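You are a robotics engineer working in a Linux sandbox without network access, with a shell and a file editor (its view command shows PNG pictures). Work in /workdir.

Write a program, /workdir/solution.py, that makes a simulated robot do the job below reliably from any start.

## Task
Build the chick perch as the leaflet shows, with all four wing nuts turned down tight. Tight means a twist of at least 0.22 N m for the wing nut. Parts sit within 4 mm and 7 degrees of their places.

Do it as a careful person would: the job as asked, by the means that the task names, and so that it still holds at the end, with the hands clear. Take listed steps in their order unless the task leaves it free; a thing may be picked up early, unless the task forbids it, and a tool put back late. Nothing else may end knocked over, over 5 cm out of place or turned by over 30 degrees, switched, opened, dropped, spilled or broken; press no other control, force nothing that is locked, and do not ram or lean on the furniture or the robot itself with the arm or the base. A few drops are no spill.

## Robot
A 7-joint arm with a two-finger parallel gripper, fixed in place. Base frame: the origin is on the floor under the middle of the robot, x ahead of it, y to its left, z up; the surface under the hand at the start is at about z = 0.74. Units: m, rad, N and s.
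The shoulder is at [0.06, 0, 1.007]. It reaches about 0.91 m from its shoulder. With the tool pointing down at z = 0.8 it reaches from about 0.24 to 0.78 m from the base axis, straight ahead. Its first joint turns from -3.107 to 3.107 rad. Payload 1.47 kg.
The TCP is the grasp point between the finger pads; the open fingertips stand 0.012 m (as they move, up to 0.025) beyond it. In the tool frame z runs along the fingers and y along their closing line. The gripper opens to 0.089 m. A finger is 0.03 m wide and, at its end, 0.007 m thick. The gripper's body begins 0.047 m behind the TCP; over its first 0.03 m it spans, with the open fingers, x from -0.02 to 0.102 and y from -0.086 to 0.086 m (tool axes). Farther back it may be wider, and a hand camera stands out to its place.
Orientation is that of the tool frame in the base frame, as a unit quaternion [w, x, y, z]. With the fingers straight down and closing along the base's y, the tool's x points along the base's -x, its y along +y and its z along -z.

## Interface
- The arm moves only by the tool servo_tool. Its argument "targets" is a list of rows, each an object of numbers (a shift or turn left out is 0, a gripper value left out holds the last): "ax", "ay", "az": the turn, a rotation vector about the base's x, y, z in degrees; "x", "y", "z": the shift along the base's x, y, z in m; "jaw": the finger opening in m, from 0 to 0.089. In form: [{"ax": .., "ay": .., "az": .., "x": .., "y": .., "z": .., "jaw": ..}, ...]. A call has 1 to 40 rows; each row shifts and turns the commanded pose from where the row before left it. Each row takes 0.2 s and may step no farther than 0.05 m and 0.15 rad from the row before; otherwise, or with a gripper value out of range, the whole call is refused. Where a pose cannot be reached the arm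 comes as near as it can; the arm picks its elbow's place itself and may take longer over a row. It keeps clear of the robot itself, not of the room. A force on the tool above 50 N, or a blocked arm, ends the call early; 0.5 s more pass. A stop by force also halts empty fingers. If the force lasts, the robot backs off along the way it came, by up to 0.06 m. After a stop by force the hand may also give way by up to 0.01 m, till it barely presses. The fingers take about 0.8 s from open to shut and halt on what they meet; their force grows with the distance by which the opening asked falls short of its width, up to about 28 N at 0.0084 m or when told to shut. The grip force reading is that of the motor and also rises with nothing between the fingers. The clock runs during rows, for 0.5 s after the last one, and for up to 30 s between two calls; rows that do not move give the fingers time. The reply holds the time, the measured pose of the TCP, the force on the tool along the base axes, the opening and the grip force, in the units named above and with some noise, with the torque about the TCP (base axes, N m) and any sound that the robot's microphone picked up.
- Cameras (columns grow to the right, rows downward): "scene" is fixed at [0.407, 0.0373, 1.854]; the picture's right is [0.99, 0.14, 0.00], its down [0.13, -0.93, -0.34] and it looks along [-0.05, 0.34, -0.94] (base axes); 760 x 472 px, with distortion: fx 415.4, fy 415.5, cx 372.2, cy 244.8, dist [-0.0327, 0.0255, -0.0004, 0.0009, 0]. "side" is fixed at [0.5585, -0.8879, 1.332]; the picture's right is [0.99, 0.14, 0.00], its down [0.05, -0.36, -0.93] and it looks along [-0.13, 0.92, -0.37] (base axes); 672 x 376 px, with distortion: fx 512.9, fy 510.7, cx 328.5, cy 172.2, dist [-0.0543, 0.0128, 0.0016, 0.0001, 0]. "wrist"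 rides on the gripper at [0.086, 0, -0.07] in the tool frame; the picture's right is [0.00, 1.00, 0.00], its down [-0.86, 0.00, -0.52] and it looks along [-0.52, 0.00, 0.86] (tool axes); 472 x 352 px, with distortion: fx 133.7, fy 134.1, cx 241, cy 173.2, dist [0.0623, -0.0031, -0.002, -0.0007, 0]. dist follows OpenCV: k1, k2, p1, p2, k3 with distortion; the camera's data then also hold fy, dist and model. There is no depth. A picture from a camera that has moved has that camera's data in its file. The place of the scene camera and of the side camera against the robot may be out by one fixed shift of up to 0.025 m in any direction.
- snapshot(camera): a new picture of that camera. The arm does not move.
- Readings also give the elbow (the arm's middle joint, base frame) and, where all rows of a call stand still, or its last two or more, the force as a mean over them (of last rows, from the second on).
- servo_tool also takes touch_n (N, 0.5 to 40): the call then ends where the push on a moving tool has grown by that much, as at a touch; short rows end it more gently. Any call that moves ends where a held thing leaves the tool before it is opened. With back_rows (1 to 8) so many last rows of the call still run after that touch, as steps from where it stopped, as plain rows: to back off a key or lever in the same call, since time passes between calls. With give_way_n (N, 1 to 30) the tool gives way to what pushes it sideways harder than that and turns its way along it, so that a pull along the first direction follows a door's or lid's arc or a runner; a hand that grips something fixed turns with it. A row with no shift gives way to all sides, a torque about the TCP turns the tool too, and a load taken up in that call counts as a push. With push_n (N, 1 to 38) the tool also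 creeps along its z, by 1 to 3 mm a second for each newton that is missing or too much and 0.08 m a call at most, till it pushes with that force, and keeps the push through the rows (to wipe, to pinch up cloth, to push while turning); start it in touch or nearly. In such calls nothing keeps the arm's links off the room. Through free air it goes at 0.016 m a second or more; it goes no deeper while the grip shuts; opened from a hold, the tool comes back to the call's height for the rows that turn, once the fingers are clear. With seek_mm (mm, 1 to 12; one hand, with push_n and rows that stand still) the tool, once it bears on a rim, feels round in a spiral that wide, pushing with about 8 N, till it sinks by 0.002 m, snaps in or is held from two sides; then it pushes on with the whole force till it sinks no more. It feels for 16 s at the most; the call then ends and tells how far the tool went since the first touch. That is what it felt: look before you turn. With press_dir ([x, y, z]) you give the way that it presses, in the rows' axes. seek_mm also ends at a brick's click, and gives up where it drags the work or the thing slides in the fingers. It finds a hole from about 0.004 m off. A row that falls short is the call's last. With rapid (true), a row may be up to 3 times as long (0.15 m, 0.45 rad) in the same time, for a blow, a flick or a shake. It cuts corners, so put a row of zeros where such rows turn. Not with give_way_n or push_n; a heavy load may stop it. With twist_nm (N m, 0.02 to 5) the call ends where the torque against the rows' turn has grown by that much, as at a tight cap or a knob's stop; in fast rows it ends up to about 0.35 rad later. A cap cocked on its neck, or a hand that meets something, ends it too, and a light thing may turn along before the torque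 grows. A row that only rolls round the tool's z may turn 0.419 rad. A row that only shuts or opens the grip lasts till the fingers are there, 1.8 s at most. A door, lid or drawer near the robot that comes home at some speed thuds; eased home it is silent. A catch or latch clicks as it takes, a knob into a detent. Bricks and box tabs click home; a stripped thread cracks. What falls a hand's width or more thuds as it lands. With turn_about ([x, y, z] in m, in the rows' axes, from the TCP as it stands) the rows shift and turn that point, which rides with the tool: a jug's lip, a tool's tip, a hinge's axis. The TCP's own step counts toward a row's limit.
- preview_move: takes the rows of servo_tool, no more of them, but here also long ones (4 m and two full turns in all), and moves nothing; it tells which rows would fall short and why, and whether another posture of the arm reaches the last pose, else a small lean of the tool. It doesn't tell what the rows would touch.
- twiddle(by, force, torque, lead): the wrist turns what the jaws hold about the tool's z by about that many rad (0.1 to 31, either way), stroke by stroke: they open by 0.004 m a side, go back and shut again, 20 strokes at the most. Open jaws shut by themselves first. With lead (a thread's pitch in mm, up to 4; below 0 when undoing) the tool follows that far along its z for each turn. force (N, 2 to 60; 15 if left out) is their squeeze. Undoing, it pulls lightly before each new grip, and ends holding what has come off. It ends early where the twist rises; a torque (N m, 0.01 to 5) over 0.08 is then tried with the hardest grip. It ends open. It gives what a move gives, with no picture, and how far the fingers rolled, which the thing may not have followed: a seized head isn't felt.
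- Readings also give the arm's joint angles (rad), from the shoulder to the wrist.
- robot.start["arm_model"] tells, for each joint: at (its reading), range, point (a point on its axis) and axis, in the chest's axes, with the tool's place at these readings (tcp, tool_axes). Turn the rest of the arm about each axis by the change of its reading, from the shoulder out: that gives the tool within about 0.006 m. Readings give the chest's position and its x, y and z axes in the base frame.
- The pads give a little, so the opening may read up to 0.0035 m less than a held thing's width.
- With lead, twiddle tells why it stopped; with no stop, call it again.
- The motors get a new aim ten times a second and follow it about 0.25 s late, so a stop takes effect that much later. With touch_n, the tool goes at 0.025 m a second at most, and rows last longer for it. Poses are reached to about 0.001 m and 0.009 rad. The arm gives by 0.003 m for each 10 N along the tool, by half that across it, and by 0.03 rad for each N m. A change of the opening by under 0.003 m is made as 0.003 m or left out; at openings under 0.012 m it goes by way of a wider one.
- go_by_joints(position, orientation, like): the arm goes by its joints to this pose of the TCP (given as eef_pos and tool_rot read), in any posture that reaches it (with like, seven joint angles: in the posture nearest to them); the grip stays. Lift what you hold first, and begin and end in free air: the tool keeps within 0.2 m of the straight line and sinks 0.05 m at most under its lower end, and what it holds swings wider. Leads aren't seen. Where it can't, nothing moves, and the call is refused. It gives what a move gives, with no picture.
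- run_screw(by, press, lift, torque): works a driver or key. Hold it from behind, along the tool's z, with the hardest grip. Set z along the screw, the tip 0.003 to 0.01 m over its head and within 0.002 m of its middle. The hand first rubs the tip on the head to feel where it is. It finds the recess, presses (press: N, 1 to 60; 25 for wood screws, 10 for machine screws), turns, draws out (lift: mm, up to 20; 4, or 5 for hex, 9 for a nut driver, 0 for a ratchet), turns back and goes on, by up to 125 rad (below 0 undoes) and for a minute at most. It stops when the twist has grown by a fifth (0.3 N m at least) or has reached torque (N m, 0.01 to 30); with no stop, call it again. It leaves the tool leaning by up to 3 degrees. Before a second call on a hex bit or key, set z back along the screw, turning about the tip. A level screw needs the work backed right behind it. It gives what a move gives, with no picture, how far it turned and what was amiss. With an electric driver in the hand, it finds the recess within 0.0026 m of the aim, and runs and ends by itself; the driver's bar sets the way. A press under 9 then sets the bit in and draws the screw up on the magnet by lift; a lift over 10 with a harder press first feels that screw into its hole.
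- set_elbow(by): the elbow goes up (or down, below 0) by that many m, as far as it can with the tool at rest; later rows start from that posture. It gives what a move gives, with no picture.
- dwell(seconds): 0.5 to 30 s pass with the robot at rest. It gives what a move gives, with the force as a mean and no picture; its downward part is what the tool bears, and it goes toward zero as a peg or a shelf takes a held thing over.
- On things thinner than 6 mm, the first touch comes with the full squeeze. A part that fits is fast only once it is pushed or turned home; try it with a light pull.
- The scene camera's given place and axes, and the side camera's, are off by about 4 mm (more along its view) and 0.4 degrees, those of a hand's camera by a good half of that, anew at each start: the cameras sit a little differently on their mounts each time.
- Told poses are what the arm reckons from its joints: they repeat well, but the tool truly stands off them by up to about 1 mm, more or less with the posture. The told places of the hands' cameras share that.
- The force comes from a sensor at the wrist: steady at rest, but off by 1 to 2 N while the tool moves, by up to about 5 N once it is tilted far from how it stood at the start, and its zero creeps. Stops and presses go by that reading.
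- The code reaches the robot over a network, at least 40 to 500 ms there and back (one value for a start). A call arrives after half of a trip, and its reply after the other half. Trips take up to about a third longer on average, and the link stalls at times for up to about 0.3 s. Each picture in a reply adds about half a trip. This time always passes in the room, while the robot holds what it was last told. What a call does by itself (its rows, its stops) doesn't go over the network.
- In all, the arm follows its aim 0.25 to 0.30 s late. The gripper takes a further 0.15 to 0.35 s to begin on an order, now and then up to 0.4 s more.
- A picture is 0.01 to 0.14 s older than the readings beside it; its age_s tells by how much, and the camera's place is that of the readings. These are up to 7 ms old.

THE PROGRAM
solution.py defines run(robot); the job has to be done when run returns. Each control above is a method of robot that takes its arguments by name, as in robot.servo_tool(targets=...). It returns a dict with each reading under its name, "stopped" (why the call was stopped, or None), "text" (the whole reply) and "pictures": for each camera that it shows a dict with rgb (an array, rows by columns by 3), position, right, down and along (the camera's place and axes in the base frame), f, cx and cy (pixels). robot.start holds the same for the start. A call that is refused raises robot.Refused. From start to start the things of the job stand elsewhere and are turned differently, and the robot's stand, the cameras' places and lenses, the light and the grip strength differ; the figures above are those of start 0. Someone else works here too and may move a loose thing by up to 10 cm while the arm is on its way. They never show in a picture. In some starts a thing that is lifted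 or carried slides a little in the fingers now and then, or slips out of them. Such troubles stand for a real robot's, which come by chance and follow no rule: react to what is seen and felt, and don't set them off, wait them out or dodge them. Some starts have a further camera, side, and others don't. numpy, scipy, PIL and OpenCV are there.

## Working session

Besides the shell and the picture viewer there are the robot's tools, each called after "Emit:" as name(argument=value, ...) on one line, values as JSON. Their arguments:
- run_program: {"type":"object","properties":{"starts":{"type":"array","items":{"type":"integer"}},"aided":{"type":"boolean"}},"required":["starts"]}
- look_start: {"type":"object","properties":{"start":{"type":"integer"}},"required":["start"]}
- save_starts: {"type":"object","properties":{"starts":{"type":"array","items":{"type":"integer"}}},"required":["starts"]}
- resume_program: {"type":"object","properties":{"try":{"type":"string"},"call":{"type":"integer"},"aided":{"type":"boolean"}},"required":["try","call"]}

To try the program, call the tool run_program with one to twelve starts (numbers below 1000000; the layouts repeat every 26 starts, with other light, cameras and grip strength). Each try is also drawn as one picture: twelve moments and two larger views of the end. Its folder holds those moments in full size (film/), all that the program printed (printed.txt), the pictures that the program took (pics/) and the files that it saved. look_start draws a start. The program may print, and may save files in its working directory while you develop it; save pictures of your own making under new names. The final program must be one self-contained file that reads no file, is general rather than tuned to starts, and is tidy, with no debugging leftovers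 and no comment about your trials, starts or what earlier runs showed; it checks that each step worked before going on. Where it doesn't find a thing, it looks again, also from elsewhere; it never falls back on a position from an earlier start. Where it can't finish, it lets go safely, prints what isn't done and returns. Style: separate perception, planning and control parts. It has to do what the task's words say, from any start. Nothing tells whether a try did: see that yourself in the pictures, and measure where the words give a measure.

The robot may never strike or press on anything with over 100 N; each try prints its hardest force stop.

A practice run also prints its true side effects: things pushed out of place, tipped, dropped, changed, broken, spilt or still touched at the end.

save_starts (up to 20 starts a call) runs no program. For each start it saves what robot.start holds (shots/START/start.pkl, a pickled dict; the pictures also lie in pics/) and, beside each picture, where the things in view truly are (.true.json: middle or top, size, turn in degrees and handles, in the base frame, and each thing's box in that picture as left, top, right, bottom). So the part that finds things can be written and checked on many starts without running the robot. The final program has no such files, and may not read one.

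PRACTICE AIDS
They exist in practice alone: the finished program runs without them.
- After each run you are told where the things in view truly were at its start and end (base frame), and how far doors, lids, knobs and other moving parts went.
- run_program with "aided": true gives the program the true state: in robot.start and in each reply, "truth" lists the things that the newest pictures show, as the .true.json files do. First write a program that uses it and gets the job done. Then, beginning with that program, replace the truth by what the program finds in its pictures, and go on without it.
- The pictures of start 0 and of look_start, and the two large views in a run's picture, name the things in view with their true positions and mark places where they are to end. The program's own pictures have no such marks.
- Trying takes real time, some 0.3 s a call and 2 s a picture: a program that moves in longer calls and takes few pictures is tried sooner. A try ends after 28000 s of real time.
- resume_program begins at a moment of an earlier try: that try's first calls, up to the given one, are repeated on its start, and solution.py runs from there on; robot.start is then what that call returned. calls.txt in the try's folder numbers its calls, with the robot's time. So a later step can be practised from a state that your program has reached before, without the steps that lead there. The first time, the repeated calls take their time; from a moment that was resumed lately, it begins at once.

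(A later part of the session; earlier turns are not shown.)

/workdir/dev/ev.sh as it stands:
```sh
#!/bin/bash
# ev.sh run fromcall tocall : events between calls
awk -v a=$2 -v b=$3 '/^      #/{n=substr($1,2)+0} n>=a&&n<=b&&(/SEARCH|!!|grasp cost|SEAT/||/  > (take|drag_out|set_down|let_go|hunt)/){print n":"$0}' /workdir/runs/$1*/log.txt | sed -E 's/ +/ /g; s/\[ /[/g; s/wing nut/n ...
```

Emit:
run_program(starts=[164,165,166,167,168,169], aided=true)

```text
start 164: the program ran to its end; ended at 1968 s after 749 calls; force stops 0; side effects: none; picture: runs/028_start164/film.png
truly, at the start (base frame, m): pale rail middle [0.212, 0.531, 0.749], turned 49.0 degrees; stained rail middle [0.118, 0.583, 0.749], turned 55.0 degrees; stained rail middle [0.018, 0.651, 0.749], turned 41.0 degrees; round spacer middle [0.653, 0.094, 0.762], turned -97.0 degrees; round spacer middle [0.651, 0.435, 0.762], turned 118.0 degrees; round spacer middle [0.841, 0.239, 0.762], turned 19.0 degrees; round spacer middle [0.641, -0.074, 0.762], turned -88.0 degrees; round spacer middle [0.484, 0.042, 0.762], turned -134.0 degrees; round spacer middle [0.496, 0.127, 0.762], turned -25.0 degrees; wooden peg middle [0.554, 0.095, 0.767], turned 169.0 degrees; wooden peg middle [0.618, 0.194, 0.767], turned -12.0 degrees; treat cup middle [0.682, 0.187, 0.784], turned -45.0 degrees; small mirror middle [0.735, 0.134, 0.806], turned 45.0 degrees; wing nut middle [0.577, 0.426, 0.75], turned -118.0 degrees; wing nut middle [0.283, 0.217, 0.75], turned -20.0 degrees; wing nut middle [0.721, 0.038, 0.75], turned 176.0 degrees
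truly, at the end (base frame, m): pale rail middle [0.304, 0.305, 0.779], turned 135.0 degrees; stained rail middle [0.363, 0.364, 0.832], turned 135.0 degrees; stained rail middle [0.424, 0.425, 0.877], turned 135.0 degrees; round spacer middle [0.276, 0.453, 0.8], turned -22.0 degrees; round spacer middle [0.513, 0.336, 0.845], turned 117.0 degrees; round spacer middle [0.336, 0.513, 0.845], turned 64.0 degrees; round spacer middle [0.453, 0.276, 0.8], turned -73.0 degrees; round spacer middle [0.336, 0.513, 0.8], turned -79.0 degrees; round spacer middle [0.513, 0.336, 0.8], turned -18.0 degrees; wooden peg middle [0.392, 0.216, 0.779], turned -179.0 degrees; wooden peg middle [0.216, 0.393, 0.779], turned -167.0 degrees; treat cup middle [0.363, 0.364, 0.846], turned -1.0 degrees; small mirror middle [0.424, 0.425, 0.913], turned 135.0 degrees; wing nut middle [0.452, 0.275, 0.852], turned -24.0 degrees; wing nut middle [0.512, 0.335, 0.897], turned 161.0 degrees; wing nut middle [0.276, 0.452, 0.852], turned 5.0 degrees
drop wing nut
#361 wing nut slipped out of fingers
drop cup
#495 cup slipped out of fingers
drop mirror
#550 mirror slipped out of fingers
The chick perch is built.
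cpu 149 s, views 224, calls 749

start 165: the program ran to its end; ended at 1641 s after 727 calls; force stops 0; side effects: none; picture: runs/028_start165/film.png
truly, at the start (base frame, m): pale rail middle [0.485, 0.439, 0.749], turned -5.0 degrees; stained rail middle [0.51, 0.503, 0.749], turned 0.0 degrees; stained rail middle [0.488, 0.639, 0.749], turned 5.0 degrees; round spacer middle [0.327, -0.005, 0.762], turned -79.0 degrees; round spacer middle [0.453, -0.29, 0.762], turned -86.0 degrees; round spacer middle [0.491, -0.113, 0.762], turned 120.0 degrees; round spacer middle [0.573, -0.351, 0.762], turned -164.0 degrees; round spacer middle [0.401, -0.155, 0.762], turned -26.0 degrees; round spacer middle [0.471, -0.016, 0.762], turned -146.0 degrees; wooden peg middle [0.583, -0.294, 0.767], turned -141.0 degrees; wooden peg middle [0.679, 0.005, 0.767], turned 65.0 degrees; treat cup middle [0.615, -0.15, 0.784], turned -90.0 degrees; small mirror middle [0.615, -0.225, 0.806], turned 0.0 degrees; wing nut middle [0.375, -0.244, 0.75], turned 142.0 degrees; wing nut middle [0.677, 0.091, 0.75], turned -56.0 degrees; wing nut middle [0.722, -0.218, 0.75], turned 144.0 degrees
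truly, at the end (base frame, m): pale rail middle [0.429, 0.198, 0.779], turned 90.0 degrees; stained rail middle [0.513, 0.199, 0.832], turned 90.0 degrees; stained rail middle [0.598, 0.199, 0.877], turned 90.0 degrees; round spacer middle [0.599, 0.323, 0.8], turned -39.0 degrees; round spacer middle [0.599, 0.323, 0.845], turned -26.0 degrees; round spacer middle [0.599, 0.074, 0.8], turned 150.0 degrees; round spacer middle [0.514, 0.323, 0.8], turned -26.0 degrees; round spacer middle [0.599, 0.074, 0.845], turned 20.0 degrees; round spacer middle [0.514, 0.074, 0.8], turned -116.0 degrees; wooden peg middle [0.429, 0.323, 0.779], turned -36.0 degrees; wooden peg middle [0.429, 0.073, 0.779], turned 75.0 degrees; treat cup middle [0.513, 0.199, 0.846], turned -118.0 degrees; small mirror middle [0.598, 0.199, 0.913], turned -90.0 degrees; wing nut middle [0.513, 0.073, 0.852], turned -48.0 degrees; wing nut middle [0.598, 0.323, 0.897], turned -9.0 degrees; wing nut middle [0.513, 0.323, 0.852], turned -19.0 degrees
#213 spacer is no longer where it was
drop wing nut
#466 wing nut slipped out of fingers
#505 wing nut has shifted in fingers
#506 there is no room to set wing nut down
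drop cup
#567 cup slipped out of fingers
drop mirror
#641 mirror slipped out of fingers
The chick perch is built.
cpu 110 s, views 195, calls 727

start 166: the program ran to its end; ended at 2002 s after 759 calls; force stops 0; side effects: none; picture: runs/028_start166/film.png
truly, at the start (base frame, m): pale rail middle [0.227, 0.554, 0.749], turned 43.0 degrees; stained rail middle [0.131, 0.56, 0.749], turned 47.0 degrees; stained rail middle [0.026, 0.649, 0.749], turned -118.0 degrees; round spacer middle [0.623, 0.122, 0.762], turned 164.0 degrees; round spacer middle [0.438, 0.136, 0.762], turned -100.0 degrees; round spacer middle [0.577, 0.059, 0.762], turned -146.0 degrees; round spacer middle [0.575, -0.077, 0.762], turned -41.0 degrees; round spacer middle [0.646, 0.008, 0.762], turned -128.0 degrees; round spacer middle [0.741, 0.371, 0.762], turned 92.0 degrees; wooden peg middle [0.515, 0.178, 0.767], turned -76.0 degrees; wooden peg middle [0.556, 0.221, 0.767], turned -37.0 degrees; treat cup middle [0.682, 0.187, 0.784], turned -45.0 degrees; small mirror middle [0.735, 0.134, 0.806], turned 45.0 degrees; wing nut middle [0.592, 0.35, 0.75], turned -39.0 degrees; wing nut middle [0.462, 0.061, 0.75], turned -151.0 degrees; wing nut middle [0.798, 0.134, 0.75], turned 96.0 degrees
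truly, at the end (base frame, m): pale rail middle [0.302, 0.306, 0.779], turned 134.0 degrees; stained rail middle [0.422, 0.426, 0.877], turned 135.0 degrees; stained rail middle [0.362, 0.367, 0.832], turned -46.0 degrees; round spacer middle [0.511, 0.337, 0.845], turned 164.0 degrees; round spacer middle [0.45, 0.277, 0.8], turned -101.0 degrees; round spacer middle [0.335, 0.515, 0.8], turned -84.0 degrees; round spacer middle [0.275, 0.456, 0.8], turned 49.0 degrees; round spacer middle [0.509, 0.337, 0.8], turned -105.0 degrees; round spacer middle [0.335, 0.515, 0.845], turned 121.0 degrees; wooden peg middle [0.214, 0.396, 0.779], turned -18.0 degrees; wooden peg middle [0.389, 0.217, 0.779], turned -30.0 degrees; treat cup middle [0.305, 0.351, 0.758], turned -76.0 degrees; small mirror middle [0.735, 0.134, 0.806], turned 45.0 degrees; wing nut middle [0.335, 0.515, 0.897], turned 5.0 degrees; wing nut middle [0.449, 0.277, 0.852], turned -27.0 degrees; wing nut middle [0.51, 0.336, 0.897], turned 161.0 degrees
#382 wing nut has shifted in fingers
drop wing nut
#556 wing nut slipped out of fingers
drop cup
#617 cup slipped out of fingers
#648 cup cannot be got at
#666 cup cannot be got at
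#684 cup cannot be got at
#702 cup cannot be got at
#718 cup cannot be got at
#736 cup cannot be got at
#754 cup cannot be got at
Stopped: the cup cannot be got at. Not done: put the cup in the front rail; put the mirror in the rear rail.
cpu 183 s, views 189, calls 759

start 167: the program ran to its end; ended at 2589 s after 1181 calls; force stops 0; side effects: none; picture: runs/028_start167/film.png
truly, at the start (base frame, m): pale rail middle [0.114, 0.635, 0.749], turned -133.0 degrees; stained rail middle [0.057, 0.721, 0.749], turned 45.0 degrees; stained rail middle [0.006, 0.764, 0.749], turned 48.0 degrees; round spacer middle [0.226, 0.333, 0.762], turned -77.0 degrees; round spacer middle [0.723, 0.189, 0.762], turned 73.0 degrees; round spacer middle [0.45, 0.131, 0.762], turned 24.0 degrees; round spacer middle [0.476, 0.315, 0.762], turned -164.0 degrees; round spacer middle [0.651, 0.45, 0.762], turned 50.0 degrees; round spacer middle [0.348, 0.26, 0.762], turned 58.0 degrees; wooden peg middle [0.48, 0.395, 0.767], turned 5.0 degrees; wooden peg middle [0.705, 0.39, 0.767], turned -21.0 degrees; treat cup middle [0.612, 0.329, 0.784], turned -45.0 degrees; small mirror middle [0.665, 0.276, 0.806], turned 45.0 degrees; wing nut middle [0.617, 0.395, 0.75], turned 144.0 degrees; wing nut middle [0.377, 0.184, 0.75], turned -64.0 degrees; wing nut middle [0.711, 0.264, 0.75], turned -151.0 degrees
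truly, at the end (base frame, m): pale rail middle [0.23, 0.449, 0.779], turned -47.0 degrees; stained rail middle [0.291, 0.507, 0.832], turned -46.0 degrees; stained rail middle [0.352, 0.566, 0.877], turned 134.0 degrees; round spacer middle [0.376, 0.416, 0.8], turned -62.0 degrees; round spacer middle [0.439, 0.475, 0.8], turned 101.0 degrees; round spacer middle [0.267, 0.655, 0.8], turned 94.0 degrees; round spacer middle [0.439, 0.475, 0.845], turned -150.0 degrees; round spacer middle [0.267, 0.657, 0.845], turned 93.0 degrees; round spacer middle [0.205, 0.598, 0.8], turned 87.0 degrees; wooden peg middle [0.316, 0.358, 0.779], turned 29.0 degrees; wooden peg middle [0.144, 0.539, 0.779], turned 28.0 degrees; treat cup middle [0.612, 0.329, 0.784], turned -45.0 degrees; small mirror middle [0.665, 0.276, 0.806], turned 45.0 degrees; wing nut middle [0.205, 0.597, 0.852], turned -159.0 degrees; wing nut middle [0.377, 0.416, 0.852], turned -5.0 degrees; wing nut middle [0.528, 0.114, 0.75], turned -166.0 degrees
#643 wing nut cannot be taken squarely
#718 wing nut cannot be taken squarely
#794 wing nut cannot be taken squarely
#868 wing nut cannot be taken squarely
#945 wing nut cannot be taken squarely
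#1020 wing nut cannot be taken squarely
#1099 wing nut cannot be taken squarely
#1176 wing nut cannot be taken squarely
Stopped: the wing nut cannot be taken squarely. Not done: turn the rear left wing nut down tight; put the cup in the front rail; put the mirror in the rear rail.
cpu 95 s, views 232, calls 1181

start 168: the program ran to its end; ended at 995 s after 401 calls; force stops 0; side effects: none; picture: runs/028_start168/film.png
truly, at the start (base frame, m): pale rail middle [0.183, 0.601, 0.749], turned 44.0 degrees; stained rail middle [0.139, 0.645, 0.749], turned 47.0 degrees; stained rail middle [0.064, 0.713, 0.749], turned -137.0 degrees; round spacer middle [0.523, 0.259, 0.762], turned -145.0 degrees; round spacer middle [0.482, 0.16, 0.762], turned -117.0 degrees; round spacer middle [0.433, 0.204, 0.762], turned 66.0 degrees; round spacer middle [0.596, 0.149, 0.762], turned 120.0 degrees; round spacer middle [0.813, 0.19, 0.762], turned 14.0 degrees; round spacer middle [0.331, 0.226, 0.762], turned 104.0 degrees; wooden peg middle [0.611, 0.235, 0.767], turned -48.0 degrees; wooden peg middle [0.55, 0.489, 0.767], turned -104.0 degrees; treat cup middle [0.682, 0.258, 0.784], turned -45.0 degrees; small mirror middle [0.735, 0.205, 0.806], turned 45.0 degrees; wing nut middle [0.576, 0.302, 0.75], turned 97.0 degrees; wing nut middle [0.603, 0.026, 0.75], turned -62.0 degrees; wing nut middle [0.686, 0.499, 0.75], turned -117.0 degrees
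truly, at the end (base frame, m): pale rail middle [0.304, 0.375, 0.779], turned 135.0 degrees; stained rail middle [0.139, 0.645, 0.749], turned 47.0 degrees; stained rail middle [0.064, 0.713, 0.749], turned -137.0 degrees; round spacer middle [0.336, 0.583, 0.8], turned -109.0 degrees; round spacer middle [0.275, 0.524, 0.8], turned -58.0 degrees; round spacer middle [0.513, 0.407, 0.845], turned 119.0 degrees; round spacer middle [0.513, 0.407, 0.8], turned 150.0 degrees; round spacer middle [0.844, 0.189, 0.758], turned 85.0 degrees; round spacer middle [0.453, 0.347, 0.8], turned 74.0 degrees; wooden peg middle [0.216, 0.464, 0.779], turned -2.0 degrees; wooden peg middle [0.393, 0.286, 0.779], turned -107.0 degrees; treat cup middle [0.682, 0.258, 0.784], turned -45.0 degrees; small mirror middle [0.735, 0.205, 0.806], turned 45.0 degrees; wing nut middle [0.576, 0.302, 0.75], turned 97.0 degrees; wing nut middle [0.603, 0.026, 0.75], turned -62.0 degrees; wing nut middle [0.686, 0.499, 0.75], turned -117.0 degrees
#277 spacer cannot be got at
#294 spacer cannot be got at
#311 spacer cannot be got at
#328 spacer cannot be got at
#345 spacer cannot be got at
#362 spacer cannot be got at
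#379 spacer cannot be got at
#396 spacer cannot be got at
Stopped: the spacer cannot be got at. Not done: put the second rear left spacer on its bolt; put the front stained rail on its bolts; put the rear stained rail on its bolts; turn the front right wing nut down tight; turn the front left wing nut down tight; turn the rear right wing nut down tight; turn the rear left wing nut down tight; put the cup in the front rail; put the mirror in the rear rail.
cpu 86 s, views 124, calls 401

start 169: the program ran to its end; ended at 3219 s after 1543 calls; force stops 0; side effects: none; picture: runs/028_start169/film.png
truly, at the start (base frame, m): pale rail middle [0.547, 0.284, 0.749], turned -5.0 degrees; stained rail middle [0.51, 0.353, 0.749], turned 0.0 degrees; stained rail middle [0.507, 0.522, 0.749], turned -153.0 degrees; round spacer middle [0.425, -0.369, 0.762], turned 148.0 degrees; round spacer middle [0.321, -0.341, 0.762], turned 154.0 degrees; round spacer middle [0.813, -0.207, 0.762], turned -75.0 degrees; round spacer middle [0.435, -0.295, 0.762], turned -112.0 degrees; round spacer middle [0.336, 0.133, 0.762], turned -98.0 degrees; round spacer middle [0.471, -0.166, 0.762], turned -141.0 degrees; wooden peg middle [0.646, -0.188, 0.77], turned -117.0 degrees; wooden peg middle [0.694, 0.088, 0.767], turned 71.0 degrees; treat cup middle [0.615, -0.3, 0.784], turned -90.0 degrees; small mirror middle [0.615, -0.375, 0.806], turned 0.0 degrees; wing nut middle [0.34, -0.132, 0.75], turned 171.0 degrees; wing nut middle [0.524, -0.186, 0.75], turned -95.0 degrees; wing nut middle [0.696, -0.13, 0.75], turned -67.0 degrees
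truly, at the end (base frame, m): 
#288 peg does not go in
#303 peg is no longer where it was
#326 there is no room to set peg down
#327 there is no room to set peg down
#563 wing nut slipped out of fingers
#653 wing nut is no longer where it was
drop wing nut
#689 wing nut slipped out of fingers
#713 fingers did not close well on wing nut
drop cup
#836 cup slipped out of fingers
#952 cup cannot be taken squarely
#1060 cup cannot be taken squarely
#1139 cup cannot be taken squarely
#1231 cup cannot be taken squarely
#1350 cup cannot be taken squarely
#1431 cup cannot be taken squarely
#1538 cup cannot be taken squarely
Stopped: the cup cannot be taken squarely. Not done: put the cup in the front rail; put the mirror in the rear rail.
cpu 223 s, views 382, calls 1543
```

```bash
cd /workdir/dev; ./ev.sh 028_start168 215 300; ./ev.sh 028_start169 75 345 | grep -v "grasp cost\|spacer" | head -70
```

```text
227: > let_go t=539
229: SEAT spacer 0.71 at [275. 523. 799.2] lean 0 off [-0.8 0.6 -0.8] 1 err[0. -1. -0.8] yaw0.0 tilt0
229: grasp cost 0.0 open 50 lean 0
232: grasp cost 0.0 open 50 lean 0
232: > take spacer t=552
249: > let_go t=591
251: SEAT spacer 0.59 at [511.3 405.6 844.1] lean 0 off [-0.6 0.2 -0.9] 1 err[-1.7 -1.4 -0.9] yaw0.0 tilt0
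254: > drag_out spacer t=603
263: > hunt spacer t=628
274: SEARCH spacer 0.65 at [843.2 187.8 757.1] lean 91 err[-0.8 -1.2 -0.9] yaw0.0 tilt90
276: > drag_out spacer t=660
276:!! SETBACK the spacer cannot be got at
281: > hunt spacer t=674
291: SEARCH spacer 0.64 at [842.9 187.8 757.3] lean 90 err[-1.1 -1.2 -0.7] yaw0.0 tilt90
293: > drag_out spacer t=706
293:!! SETBACK the spacer cannot be got at
298: > hunt spacer t=719
83: > take pale rail t=172
97: > let_go t=199
99: SEAT pale rail 0.83 at [430.4 49. 777.8] lean 0 off [0.4 -0.2 -1.4] 1 err[0.4 -1. -1.2] yaw-0.0 tilt0
102: > take peg t=209
118: > let_go t=240
123: SEAT peg 0.78 at [428.7 -76. 779.5] lean 0 off [-0.9 0. 0.6] 1 err[-1.3 -0. 0.5] yaw0.0 tilt0
126: > take peg t=257
288:!! SETBACK the peg does not go in
289: > set_down t=477
293: > let_go t=491
299: > take peg t=508
302:!! SETBACK the peg is no longer where it was
307: > hunt peg t=523
316: SEARCH peg 0.65 at [373. -494. 747.9] lean 81 err[-1. -1. -0.1] yaw0.0 tilt82
318: > take peg t=544
326: > set_down t=558
326:!! SETBACK there is no room to set the peg down
327: > set_down t=561
327:!! SETBACK there is no room to set the peg down
328: > let_go t=566
333: > hunt peg t=578
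342: SEARCH peg 0.63 at [371. -494.9 748.4] lean 81 err[-1. -0.9 0.4] yaw0.0 tilt82
344: > take peg t=599
```

```bash
cd /workdir/dev; wc -l src/*.py; cat src/a_geometry.py src/b_models.py
```

```text
   135 src/a_geometry.py
   313 src/b_models.py
   428 src/c_perception.py
   226 src/d_scene.py
   385 src/e_planning.py
   117 src/f_control.py
   312 src/g_job.py
   275 src/h_steps.py
  2191 total
"""Builds the chick perch with one arm and the camera on its hand.

The parts of this file: geometry, models (kit and hand), perception, planning, control, the job.
Poses are 4 x 4 matrices in the robot's base frame; units are m, rad and N.
"""
from collections import namedtuple
from contextlib import suppress
from functools import lru_cache, partial
from heapq import heappop, heappush
from itertools import product, tee

import cv2
import numpy as np
from scipy import ndimage
from scipy.spatial.transform import Rotation

# ======================================================================================
# Geometry
# ======================================================================================

TABLE = 0.74
SHOULDER = np.array([0.06, 0.0, 1.007])
UP = np.array([0.0, 0.0, 1.0])
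DEG = np.pi / 180
inv = np.linalg.inv
norm = np.linalg.norm


def shift(x=0.0, y=0.0, z=0.0):
    pose = np.eye(4)
    pose[:3, 3] = x, y, z
    return pose


def turn(x=0.0, y=0.0, z=0.0):
    """The pose turned by a rotation vector."""
    pose = np.eye(4)
    pose[:3, :3] = cv2.Rodrigues(np.array([x, y, z], float))[0]
    return pose


def nudge(step):
    """The pose given by three shifts and a rotation vector."""
    return shift(*step[:3]) @ turn(*step[3:])


def apply(pose, points):
    return np.asarray(points) @ pose[:3, :3].T + pose[:3, 3]


def place_of(pose):
    return pose[:3, 3]


def yaw_of(pose):
    return np.arctan2(pose[1, 0], pose[0, 0])


def lean_of(pose):
    """The angle between a pose's z axis and the vertical."""
    return np.arccos(np.clip(pose[2, 2], -1, 1))


def turn_between(start, end):
    return Rotation.from_matrix(end[:3, :3] @ start[:3, :3].T).as_rotvec()


def step_between(start, end):
    return np.r_[place_of(end) - place_of(start), turn_between(start, end)]


def stepped(pose, step):
    return shift(*step[:3]) @ turned_about(pose, place_of(pose), step[3:])


def pieces(step, length=0.045, swing=0.14):
    """A step cut into equal ones that are no longer and turn no farther than given."""
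    count = int(max(1, np.ceil(norm(step[:3]) / length), np.ceil(norm(step[3:]) / swing)))
    return [step / count] * count


def turned_about(pose, point, rotation):
    """The pose turned about a point by a rotation vector in the base's axes."""
    return shift(*point) @ turn(*rotation) @ shift(*-np.asarray(point)) @ pose


def standing(x, y, yaw=0.0, z=TABLE):
    return shift(x, y, z) @ turn(z=yaw)


def spun(pose, twists):
    """A pose turned about its own z axis by each of some numbers of degrees."""
    return [pose @ turn(z=twist * DEG) for twist in twists]


def azimuth(point):
    return np.arctan2(point[1] - SHOULDER[1], point[0] - SHOULDER[0])


def away_at(point):
    """The level direction away from the robot at a point."""
    return turn(z=azimuth(point))[:3, 0]


def hand_down(point, heading, tilt=0.0):
    """A tool pose with the fingers down and the camera towards heading; tilt raises the camera."""
    return standing(point[0], point[1], heading, point[2]) @ turn(y=-tilt) @ turn(x=np.pi)


def way_out(tool):
    """The steepest direction in which open fingers come off what is between them."""
    way = UP - tool[2, 1] * tool[:3, 1]
    return way / norm(way)


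def to_polar(tool):
    """A tool pose as radius, azimuth, height, roll from the outward direction and two leans."""
    point = place_of(tool)
    local = turn(z=-azimuth(point)) @ tool
    axis = np.cross(-UP, local[:3, 2])
    lean = axis * np.arccos(np.clip(-local[2, 2], -1, 1)) / max(norm(axis), 1e-9)
    roll = yaw_of(turn(*-lean) @ local)
    return np.array([norm((point - SHOULDER)[:2]), azimuth(point), point[2], roll, lean[0], lean[1]])


def from_polar(polar):
    radius, bearing, height, roll, lean_x, lean_y = polar
    return (standing(SHOULDER[0], SHOULDER[1], bearing, height) @ shift(radius)
            @ turn(lean_x, lean_y) @ turn(z=roll) @ turn(x=np.pi))


def line(start, end):
    """Evenly spaced poses on the straight way, without its start."""
    steps = pieces(step_between(start, end))
    return [stepped(start, step * (index + 1)) for index, step in enumerate(steps)]
# ======================================================================================
# Models: the kit and the hand
# ======================================================================================

Solid = namedtuple("Solid", "middle half round")
Patch = namedtuple("Patch", "height cue region")


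def block(xs, ys, zs, round=False):
    low, high = np.min([xs, ys, zs], axis=1), np.max([xs, ys, zs], axis=1)
    return Solid((low + high) / 2, (high - low) / 2, round)


def distance_to(solid, points, grounded=False):
    """Signed distance of points from a solid; a grounded one reaches down without end."""
    offset = points - solid.middle
    over = np.abs(offset) - solid.half
    if grounded:
        over[..., 2] = offset[..., 2] - solid.half[2]
    if solid.round:
        over = np.stack([np.hypot(offset[..., 0], offset[..., 1]) - solid.half[0], over[..., 2]], -1)
    return norm(np.maximum(over, 0), axis=-1) + np.minimum(over.max(-1), 0)


def skin(solid, spacing):
    """Points all over a solid's surface."""
    grid = np.stack(np.meshgrid(*[np.linspace(-1, 1, int(np.ceil(2 * half / spacing)) + 1)
                                  for half in solid.half]), -1).reshape(-1, 3)
    grid = grid[np.abs(grid).max(1) == 1]
    if solid.round:
        grid[:, :2] *= (np.abs(grid[:, :2]).max(1) / np.maximum(norm(grid[:, :2], axis=1), 1e-9))[:, None]
    return solid.middle + grid * solid.half


def circle(radius):
    """Outward and tangent unit vectors round a level circle."""
    angles = np.linspace(0, 2 * np.pi, int(max(12, radius / 0.0003)), endpoint=False)
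    outward = np.stack([np.cos(angles), np.sin(angles), 0 * angles], 1)
    return outward, np.cross(UP, outward)


def plate_edges(half, corners):
    """Rows of point, tangent and outward vector along both rims of an upright plate."""
    for face in (-half, half):
        rim = np.insert(np.array(corners), 1, face, axis=1)
        for start, end in zip(rim, rim[1:]):
            count = int(max(1, norm(end - start) / 0.002))
            points = start + (np.arange(count)[:, None] + 0.5) / count * (end - start)
            outward = (points - rim.mean(0)) / 0.02 + [0, 0.3 * np.sign(face), 0]
            yield np.hstack([points, 0 * points + (end - start) / norm(end - start), outward])


class Shape:
    """A kind of thing, with its foot at z = 0.

    blocks are boxes, lathes are (x, y, [(radius, z), ...]) from the bottom up, holes are (x, y, z, radius),
    and a socket is the half width of a square hole in the middle of the top.
    plates, as (half thickness, [(x, z), ...]), give the true edges where the blocks only come near them.
    patches tell how it looks from above, and period is the turn after which it looks the same (0: round).
    leans are the turns about its x axis, in degrees, at which it lies still.
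    """

    def __init__(self, name, blocks=(), lathes=(), plates=(), holes=(), socket=0.0,
                 patches=(), period=0.0, sharp=True, leans=(0,)):
        self.name, self.lathes, self.patches, self.period, self.sharp = name, lathes, patches, period, sharp
        self.leans = np.array(leans) * DEG
        self.solids = list(blocks)
        for x, y, profile in lathes:
            for (r0, z0), (r1, z1) in zip(profile, profile[1:]):
                if z1 > z0:
                    radius = (r0 + r1) / 2
                    self.solids.append(block((x - radius, x + radius), (y - radius, y + radius), (z0, z1), True))
        self.skins = [skin(solid, 0.008) for solid in self.solids]
        self.skin = np.vstack(self.skins)
        self.core = np.vstack([skin(solid._replace(half=0.7 * solid.half), 0.008) for solid in self.solids])
        self.tops = np.vstack([points[points[:, 2] == points[:, 2].max()]
                               for points in (skin(solid, 0.016) for solid in self.solids)])
        self.height = self.skin[:, 2].max()
        self.radius = norm(self.skin[:, :2], axis=1).max()
        self.middle = self.height / 2 * UP
        self.creases = ([edge for plate in plates for edge in plate_edges(*plate)]
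                        or [edge for solid in blocks for edge in self.block_edges(solid)])
        for x, y, z, radius in holes:
            outward, tangent = circle(radius)
            self.creases.append(np.hstack([[x, y, z] + radius * outward, tangent, 0 * outward + (UP if z else -UP)]))
        if socket:
            for quarter, along in product(range(4), np.linspace(-0.8, 0.8, 5)):
                side = turn(z=quarter * np.pi / 2)[:3, :3]
                self.creases.append(np.r_[side @ [socket, along * socket, self.height], side[:, 1], UP][None])

    def holds(self, points):
        return np.min([distance_to(solid, points) for solid in self.solids], axis=0) < 0

    def block_edges(self, solid):
        for axis in range(3):
            along, side, other = np.roll(np.eye(3), -axis, axis=0)
            count = int(max(2, solid.half[axis] / 0.0015))
            steps = ((np.arange(count) + 0.5) / count * 2 - 1)[:, None]
            for first in (side, -side):
                for second in (other, -other):
                    points = solid.middle + (first + second + steps * along) * solid.half
                    seam = self.holds(points + 2e-4 * (first - second)) | self.holds(points + 2e-4 * (second - first))
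                    yield np.hstack([points, 0 * points + along, 0 * points + 0.3 * (first + second)])[~seam]

    def outline(self, eye):
        """Rows of point, tangent and outward vector for the edges that may show from eye."""
        edges = list(self.creases)
        for x, y, profile in self.lathes:
            seen = eye - [x, y, 0]
            closed = np.array([(0, profile[0][1]), *profile, (0, profile[-1][1])], float)
            normals = np.diff(closed, axis=0)[:, ::-1] * [1, -1]
            normals /= norm(normals, axis=1, keepdims=True)
            for (radius, z), below, above in zip(profile, normals, normals[1:]):
                outward, tangent = circle(radius)
                points = radius * outward + z * UP
                facing = [((seen - points) * (n[0] * outward + n[1] * UP)).sum(1) > 0 for n in (below, above)]
                shows = (facing[0] != facing[1]) | (facing[0] & (below @ above < 0.5) & self.sharp)
                edges.append(np.hstack([points + [x, y, 0], tangent, outward])[shows])
            for (r0, z0), (r1, z1) in zip(profile, profile[1:]):
                cosine = (r0 + (r1 - r0) * (seen[2] - z0) / (z1 - z0)) / norm(seen[:2]) if z1 > z0 else 1
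                if abs(cosine) < 1:
                    count = int(max(1, (z1 - z0) / 0.002))
                    steps = (np.arange(count)[:, None] + 0.5) / count
                    for angle in np.arctan2(seen[1], seen[0]) + np.arccos(cosine) * np.array([-1, 1]):
                        outward = np.array([np.cos(angle), np.sin(angle), 0])
                        way = (r1 - r0) * outward + (z1 - z0) * UP
                        points = [x, y, z0] + r0 * outward + steps * way
                        edges.append(np.hstack([points, 0 * points + way / norm(way), 0 * points + outward]))
        return np.vstack(edges)


def band(inner, outer):
    return lambda x, y: (np.hypot(x, y) >= inner) & (np.hypot(x, y) < outer)


def strips(x_near, x_far, y_near, y_far):
    """A rectangle with its mirror images about both axes."""
    return lambda x, y: (abs(x) >= x_near) & (abs(x) < x_far) & (abs(y) >= y_near) & (abs(y) < y_far)


def area(x_low, x_high, y_far):
    return lambda x, y: (x > x_low) & (x < x_high) & (abs(y) < y_far)


HOLE_Y = 0.125                          # bolts, peg holes and rail holes lie this far from the middle
NOTCH_X, FRONT_X, REAR_X = -0.085, 0.0, 0.085
NOTCH_Z, RUNNER_Z = 0.030, 0.038
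RAIL_Z, SPACER_Z = 0.019, 0.045
RAIL_HOLE = 0.0051                      # the radius at its rim
BOLT_TOP = {FRONT_X: 0.1078, REAR_X: 0.1528}
STUB = 0.0165                           # of the cup and the mirror
PEG_HEAD = 0.037                        # the head begins this far above the peg's tip


def rail(name, cue, socket=0.0):
    return Shape(name, [block((-0.165, 0.165), (-0.017, 0.017), (0, RAIL_Z))], period=np.pi, leans=(0, 90),
                 holes=[(x, 0, z, RAIL_HOLE) for x in (-HOLE_Y, HOLE_Y) for z in (0, RAIL_Z)], socket=socket,
                 patches=[Patch(RAIL_Z, cue, strips(0, 0.11, 0, 0.013)),
                          Patch(RAIL_Z, cue, strips(0.135, 0.16, 0, 0.013)),
                          Patch(RAIL_Z, "no " + cue, strips(0, 0.16, 0.021, 0.027)),
                          Patch(RAIL_Z, "no " + cue, strips(0.17, 0.18, 0, 0.013))])


BASE = Shape(
    "base", period=2 * np.pi,
    blocks=[block(xs, (side * 0.0805, side * 0.1695), (0, top)) for side in (-1, 1)
            for xs, top in (((-0.125, -0.103), RUNNER_Z), ((-0.103, -0.067), NOTCH_Z), ((-0.067, 0.125), RUNNER_Z))]
    + [block((-0.002, 0.087), (-0.0805, 0.0805), (0, RUNNER_Z))],
    lathes=[(x, y, [(0.003, RUNNER_Z), (0.003, top)]) for x, top in BOLT_TOP.items() for y in (-HOLE_Y, HOLE_Y)],
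    holes=[(NOTCH_X, y, NOTCH_Z, 0.004) for y in (-HOLE_Y, HOLE_Y)],
    patches=[Patch(RUNNER_Z, "pale", strips(0, 0.12, 0.085, 0.165)),
             Patch(RUNNER_Z, "pale", area(0.003, 0.082, 0.08)),
             Patch(RUNNER_Z, "no pale", area(-0.125, -0.008, 0.075)),
             Patch(RUNNER_Z, "no pale", area(0.093, 0.125, 0.075)),
             Patch(RUNNER_Z, "no pale", strips(0.13, 0.15, 0.085, 0.165))])
PALE_RAIL = rail("pale rail", "pale")
STAINED_RAIL = rail("stained rail", "stain", 0.0055)
RAILS = (PALE_RAIL, STAINED_RAIL)
SPACER = Shape(
    "spacer", leans=(0, 90),
    lathes=[(0, 0, [(0.0175, 0), (0.0175, SPACER_Z)])], holes=[(0, 0, z, 0.0046) for z in (0, SPACER_Z)],
    patches=[Patch(SPACER_Z, "pale", band(0.007, 0.0155)), Patch(SPACER_Z, "no pale", band(0, 0.0035)),
             Patch(SPACER_Z, "no pale", band(0.021, 0.026))])
PEG = Shape(
    "peg", sharp=False, leans=(0, 82),
    lathes=[(0, 0, [(0.0038, 0), (0.0038, PEG_HEAD), (0.0075, PEG_HEAD), (0.0095, 0.043), (0.0095, 0.049), (0.0075, 0.055)])],
    patches=[Patch(0.051, "stain", band(0, 0.007)), Patch(0.051, "no stain", band(0.012, 0.017))])
WING = np.array([(0.01, 0.0008), (0.0185, 0.0105), (0.0194, 0.0175), (0.0164, 0.0206), (0.012, 0.02), (0.0066, 0.0098)])
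NUT = Shape(
    "wing nut", period=np.pi, leans=(0, 101, 115, 180),
    lathes=[(0, 0, [(0.009, 0), (0.007, 0.01)])], holes=[(0, 0, 0.01, 0.0036)],
    blocks=[block(side * np.array(xs), (-0.002, 0.002), zs) for side in (-1, 1)
            for xs, zs in (((0.008, 0.0135), (0.005, 0.013)), ((0.012, 0.0192), (0.0115, 0.0204)))],
    plates=[(0.002, WING * [side, 1]) for side in (-1, 1)],
    patches=[Patch(0.0097, "shine", band(0.0042, 0.0066)), Patch(0.0097, "no shine", band(0, 0.0025)),
             Patch(0.0097, "cloth", strips(0, 0.006, 0.0095, 0.014)),
             Patch(0.0185, "shine", strips(0.01, 0.018, 0, 0.0018)),
             Patch(0.0185, "no shine", strips(0.01, 0.02, 0.0035, 0.007))])
CUP = Shape(
    "cup", sharp=False, leans=(0, 48, 85, 180), blocks=[block((-0.005, 0.005), (-0.005, 0.005), (0, STUB))],
    lathes=[(0, 0, [(0.019, STUB), (0.0203, 0.025), (0.0217, 0.034), (0.023, 0.043), (0.021, 0.043), (0.02, 0.036)])],
    patches=[Patch(0.04, "red", band(0, 0.02)), Patch(0.04, "no red", band(0.026, 0.032))])
MIRROR = Shape(
    "mirror", period=np.pi, leans=(0, 90),
    blocks=[block((-0.028, 0.028), (-0.006, 0.006), (STUB, 0.087)), block((-0.005, 0.005), (-0.005, 0.005), (0, STUB))],
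    patches=[Patch(0.087, "yellow", strips(0, 0.025, 0, 0.004)), Patch(0.087, "no yellow", strips(0, 0.025, 0.009, 0.015)),
             Patch(0.087, "no yellow", strips(0.031, 0.037, 0, 0.005))])
HOLDER = Shape("holder", [block((-0.026, 0.026), (-0.1, 0.138), (0, 0.04))])     # about the cup's socket
LEAFLET = Shape(                                                                 # about the middle of its foot
    "leaflet", period=2 * np.pi,
    blocks=[block((0.025 * step - 0.01, 0.2), (-0.225, 0.225), (0, 0.045 * (step + 1))) for step in range(6)],
    patches=[Patch(0.0, "cloth", area(-0.025, -0.005, 0.2)), Patch(0.02, "no cloth", area(0.004, 0.024, 0.21)),
             Patch(0.12, "paper", area(0.045, 0.09, 0.21)),
             Patch(0.06, "no paper", lambda x, y: (abs(x - 0.033) < 0.015) & (abs(abs(y) - 0.24) < 0.015))])
ROBOT_FOOT = Shape("robot", lathes=[(0, 0, [(0.085, 0), (0.085, 0.33)])])
SOCKET_Z = 0.023                        # the cup's and the mirror's foot in the holder

WIDE_OPEN = 0.089
CAMERA = shift(0.086, 0, -0.07)         # the camera's place in the tool frame


def fingertip(gap):
    """How far the fingertips stand beyond the TCP; the fingers swing on a parallel linkage."""
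    return np.sqrt(0.055 ** 2 - (gap / 2 - 0.009035) ** 2) - 0.02984


def finger_solids(gap):
    tip, face = fingertip(gap), gap / 2
    solids = []
    for side in (-1, 1):
        for half_x, inner, outer, near, far in ((0.016, 0, 0.0068, 0, 0.043), (0.009, 0, 0.0135, 0.009, 0.043),
                                                (0.009, -0.003, 0.026, 0.043, 0.056),
                                                (0.009, 0.005, 0.0415, 0.056, 0.08),
                                                (0.013, 0.005, 0.055 - 0.145 * gap, 0.061, 0.09)):
            solids.append(block((-half_x, half_x), (side * (face + inner), side * (face + outer)),
                                (tip - near, tip - far)))
    return solids


BODY = [block((-0.03, 0.03), (-0.054, 0.054), (-0.047, -0.07)),
        block((-0.038, 0.038), (-0.054, 0.054), (-0.07, -0.15)),
        block((-0.06, -0.036), (-0.016, 0.016), (-0.083, -0.122)),
        block((0.072, 0.107), (-0.013, 0.013), (-0.064, -0.1)),
        block((0.035, 0.075), (-0.013, 0.013), (-0.085, -0.125)),
        block((-0.05, 0.05), (-0.05, 0.05), (-0.15, -0.3), True)]
BODY_SKIN = np.vstack([skin(solid, 0.03 if solid.round else 0.012) for solid in BODY])


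@lru_cache(maxsize=None)
def hand_skin(gap):
    return np.vstack([BODY_SKIN] + [skin(solid, 0.006) for solid in finger_solids(gap)])


class Thing:
    """One thing in the room. It is loose until it has been built in."""

    def __init__(self, shape, pose, loose=False):
        self.shape, self.pose, self.loose = shape, pose, loose
        self.lost = False               # its pose is only a guess
        self.astray = False             # it has been lost at some time, or has not gone to its seat
        self.tries = 0                  # how often it has been chosen
        self.shunned = []               # tool poses at which taking it has failed

    @property
    def place(self):
        return place_of(self.pose)

    @property
    def middle(self):
        return apply(self.pose, self.shape.middle)

    @property
    def top(self):
        return apply(self.pose, self.shape.skin)[:, 2].max()

    def lose(self):
        self.lost = self.astray = True


def distances(points, things, far=0.03, grounded=True):
    """For each point, up to far, the distance to the nearest thing; if grounded, what stands counts down to the table."""
    least = np.full(len(points), far)
    for thing in things:
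        local = apply(inv(thing.pose), points)
        upright = grounded and thing.pose[2, 2] > 0.98
        near = (local[:, 2] < thing.shape.height + far) & (np.hypot(*local.T[:2]) < thing.shape.radius + far)
        if near.any():
            gaps = [distance_to(solid, local[near], upright) for solid in thing.shape.solids]
            least[near] = np.min([least[near], *gaps], axis=0)
    return least


class Relief:
    """A map of the heights of things over a floor, each grown by a margin."""

    CELL, REACH = 0.003, 1.3

    def __init__(self, things, floor=TABLE, margin=0.0):
        self.heights = np.full([int(2 * self.REACH / self.CELL)] * 2, floor, np.float32)
        solids = [apply(thing.pose, points) for thing in things for points in thing.shape.skins]
        for points in sorted(solids, key=lambda points: points[:, 2].max()):
            outline, top = cv2.convexHull(self.cells(points)), max(floor, points[:, 2].max() + margin)
            cv2.fillConvexPoly(self.heights, outline, top)
            if margin:
                cv2.polylines(self.heights, [outline], True, top, 2 * round(margin / self.CELL))

    def cells(self, points):
        return np.round((points[..., :2] + self.REACH) / self.CELL).astype(np.int32).clip(0, len(self.heights) - 1)

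    def lack(self, points):
        """How far each point would have to rise to be clear."""
        cells = self.cells(points)
        return self.heights[cells[..., 1], cells[..., 0]] - points[..., 2]
```

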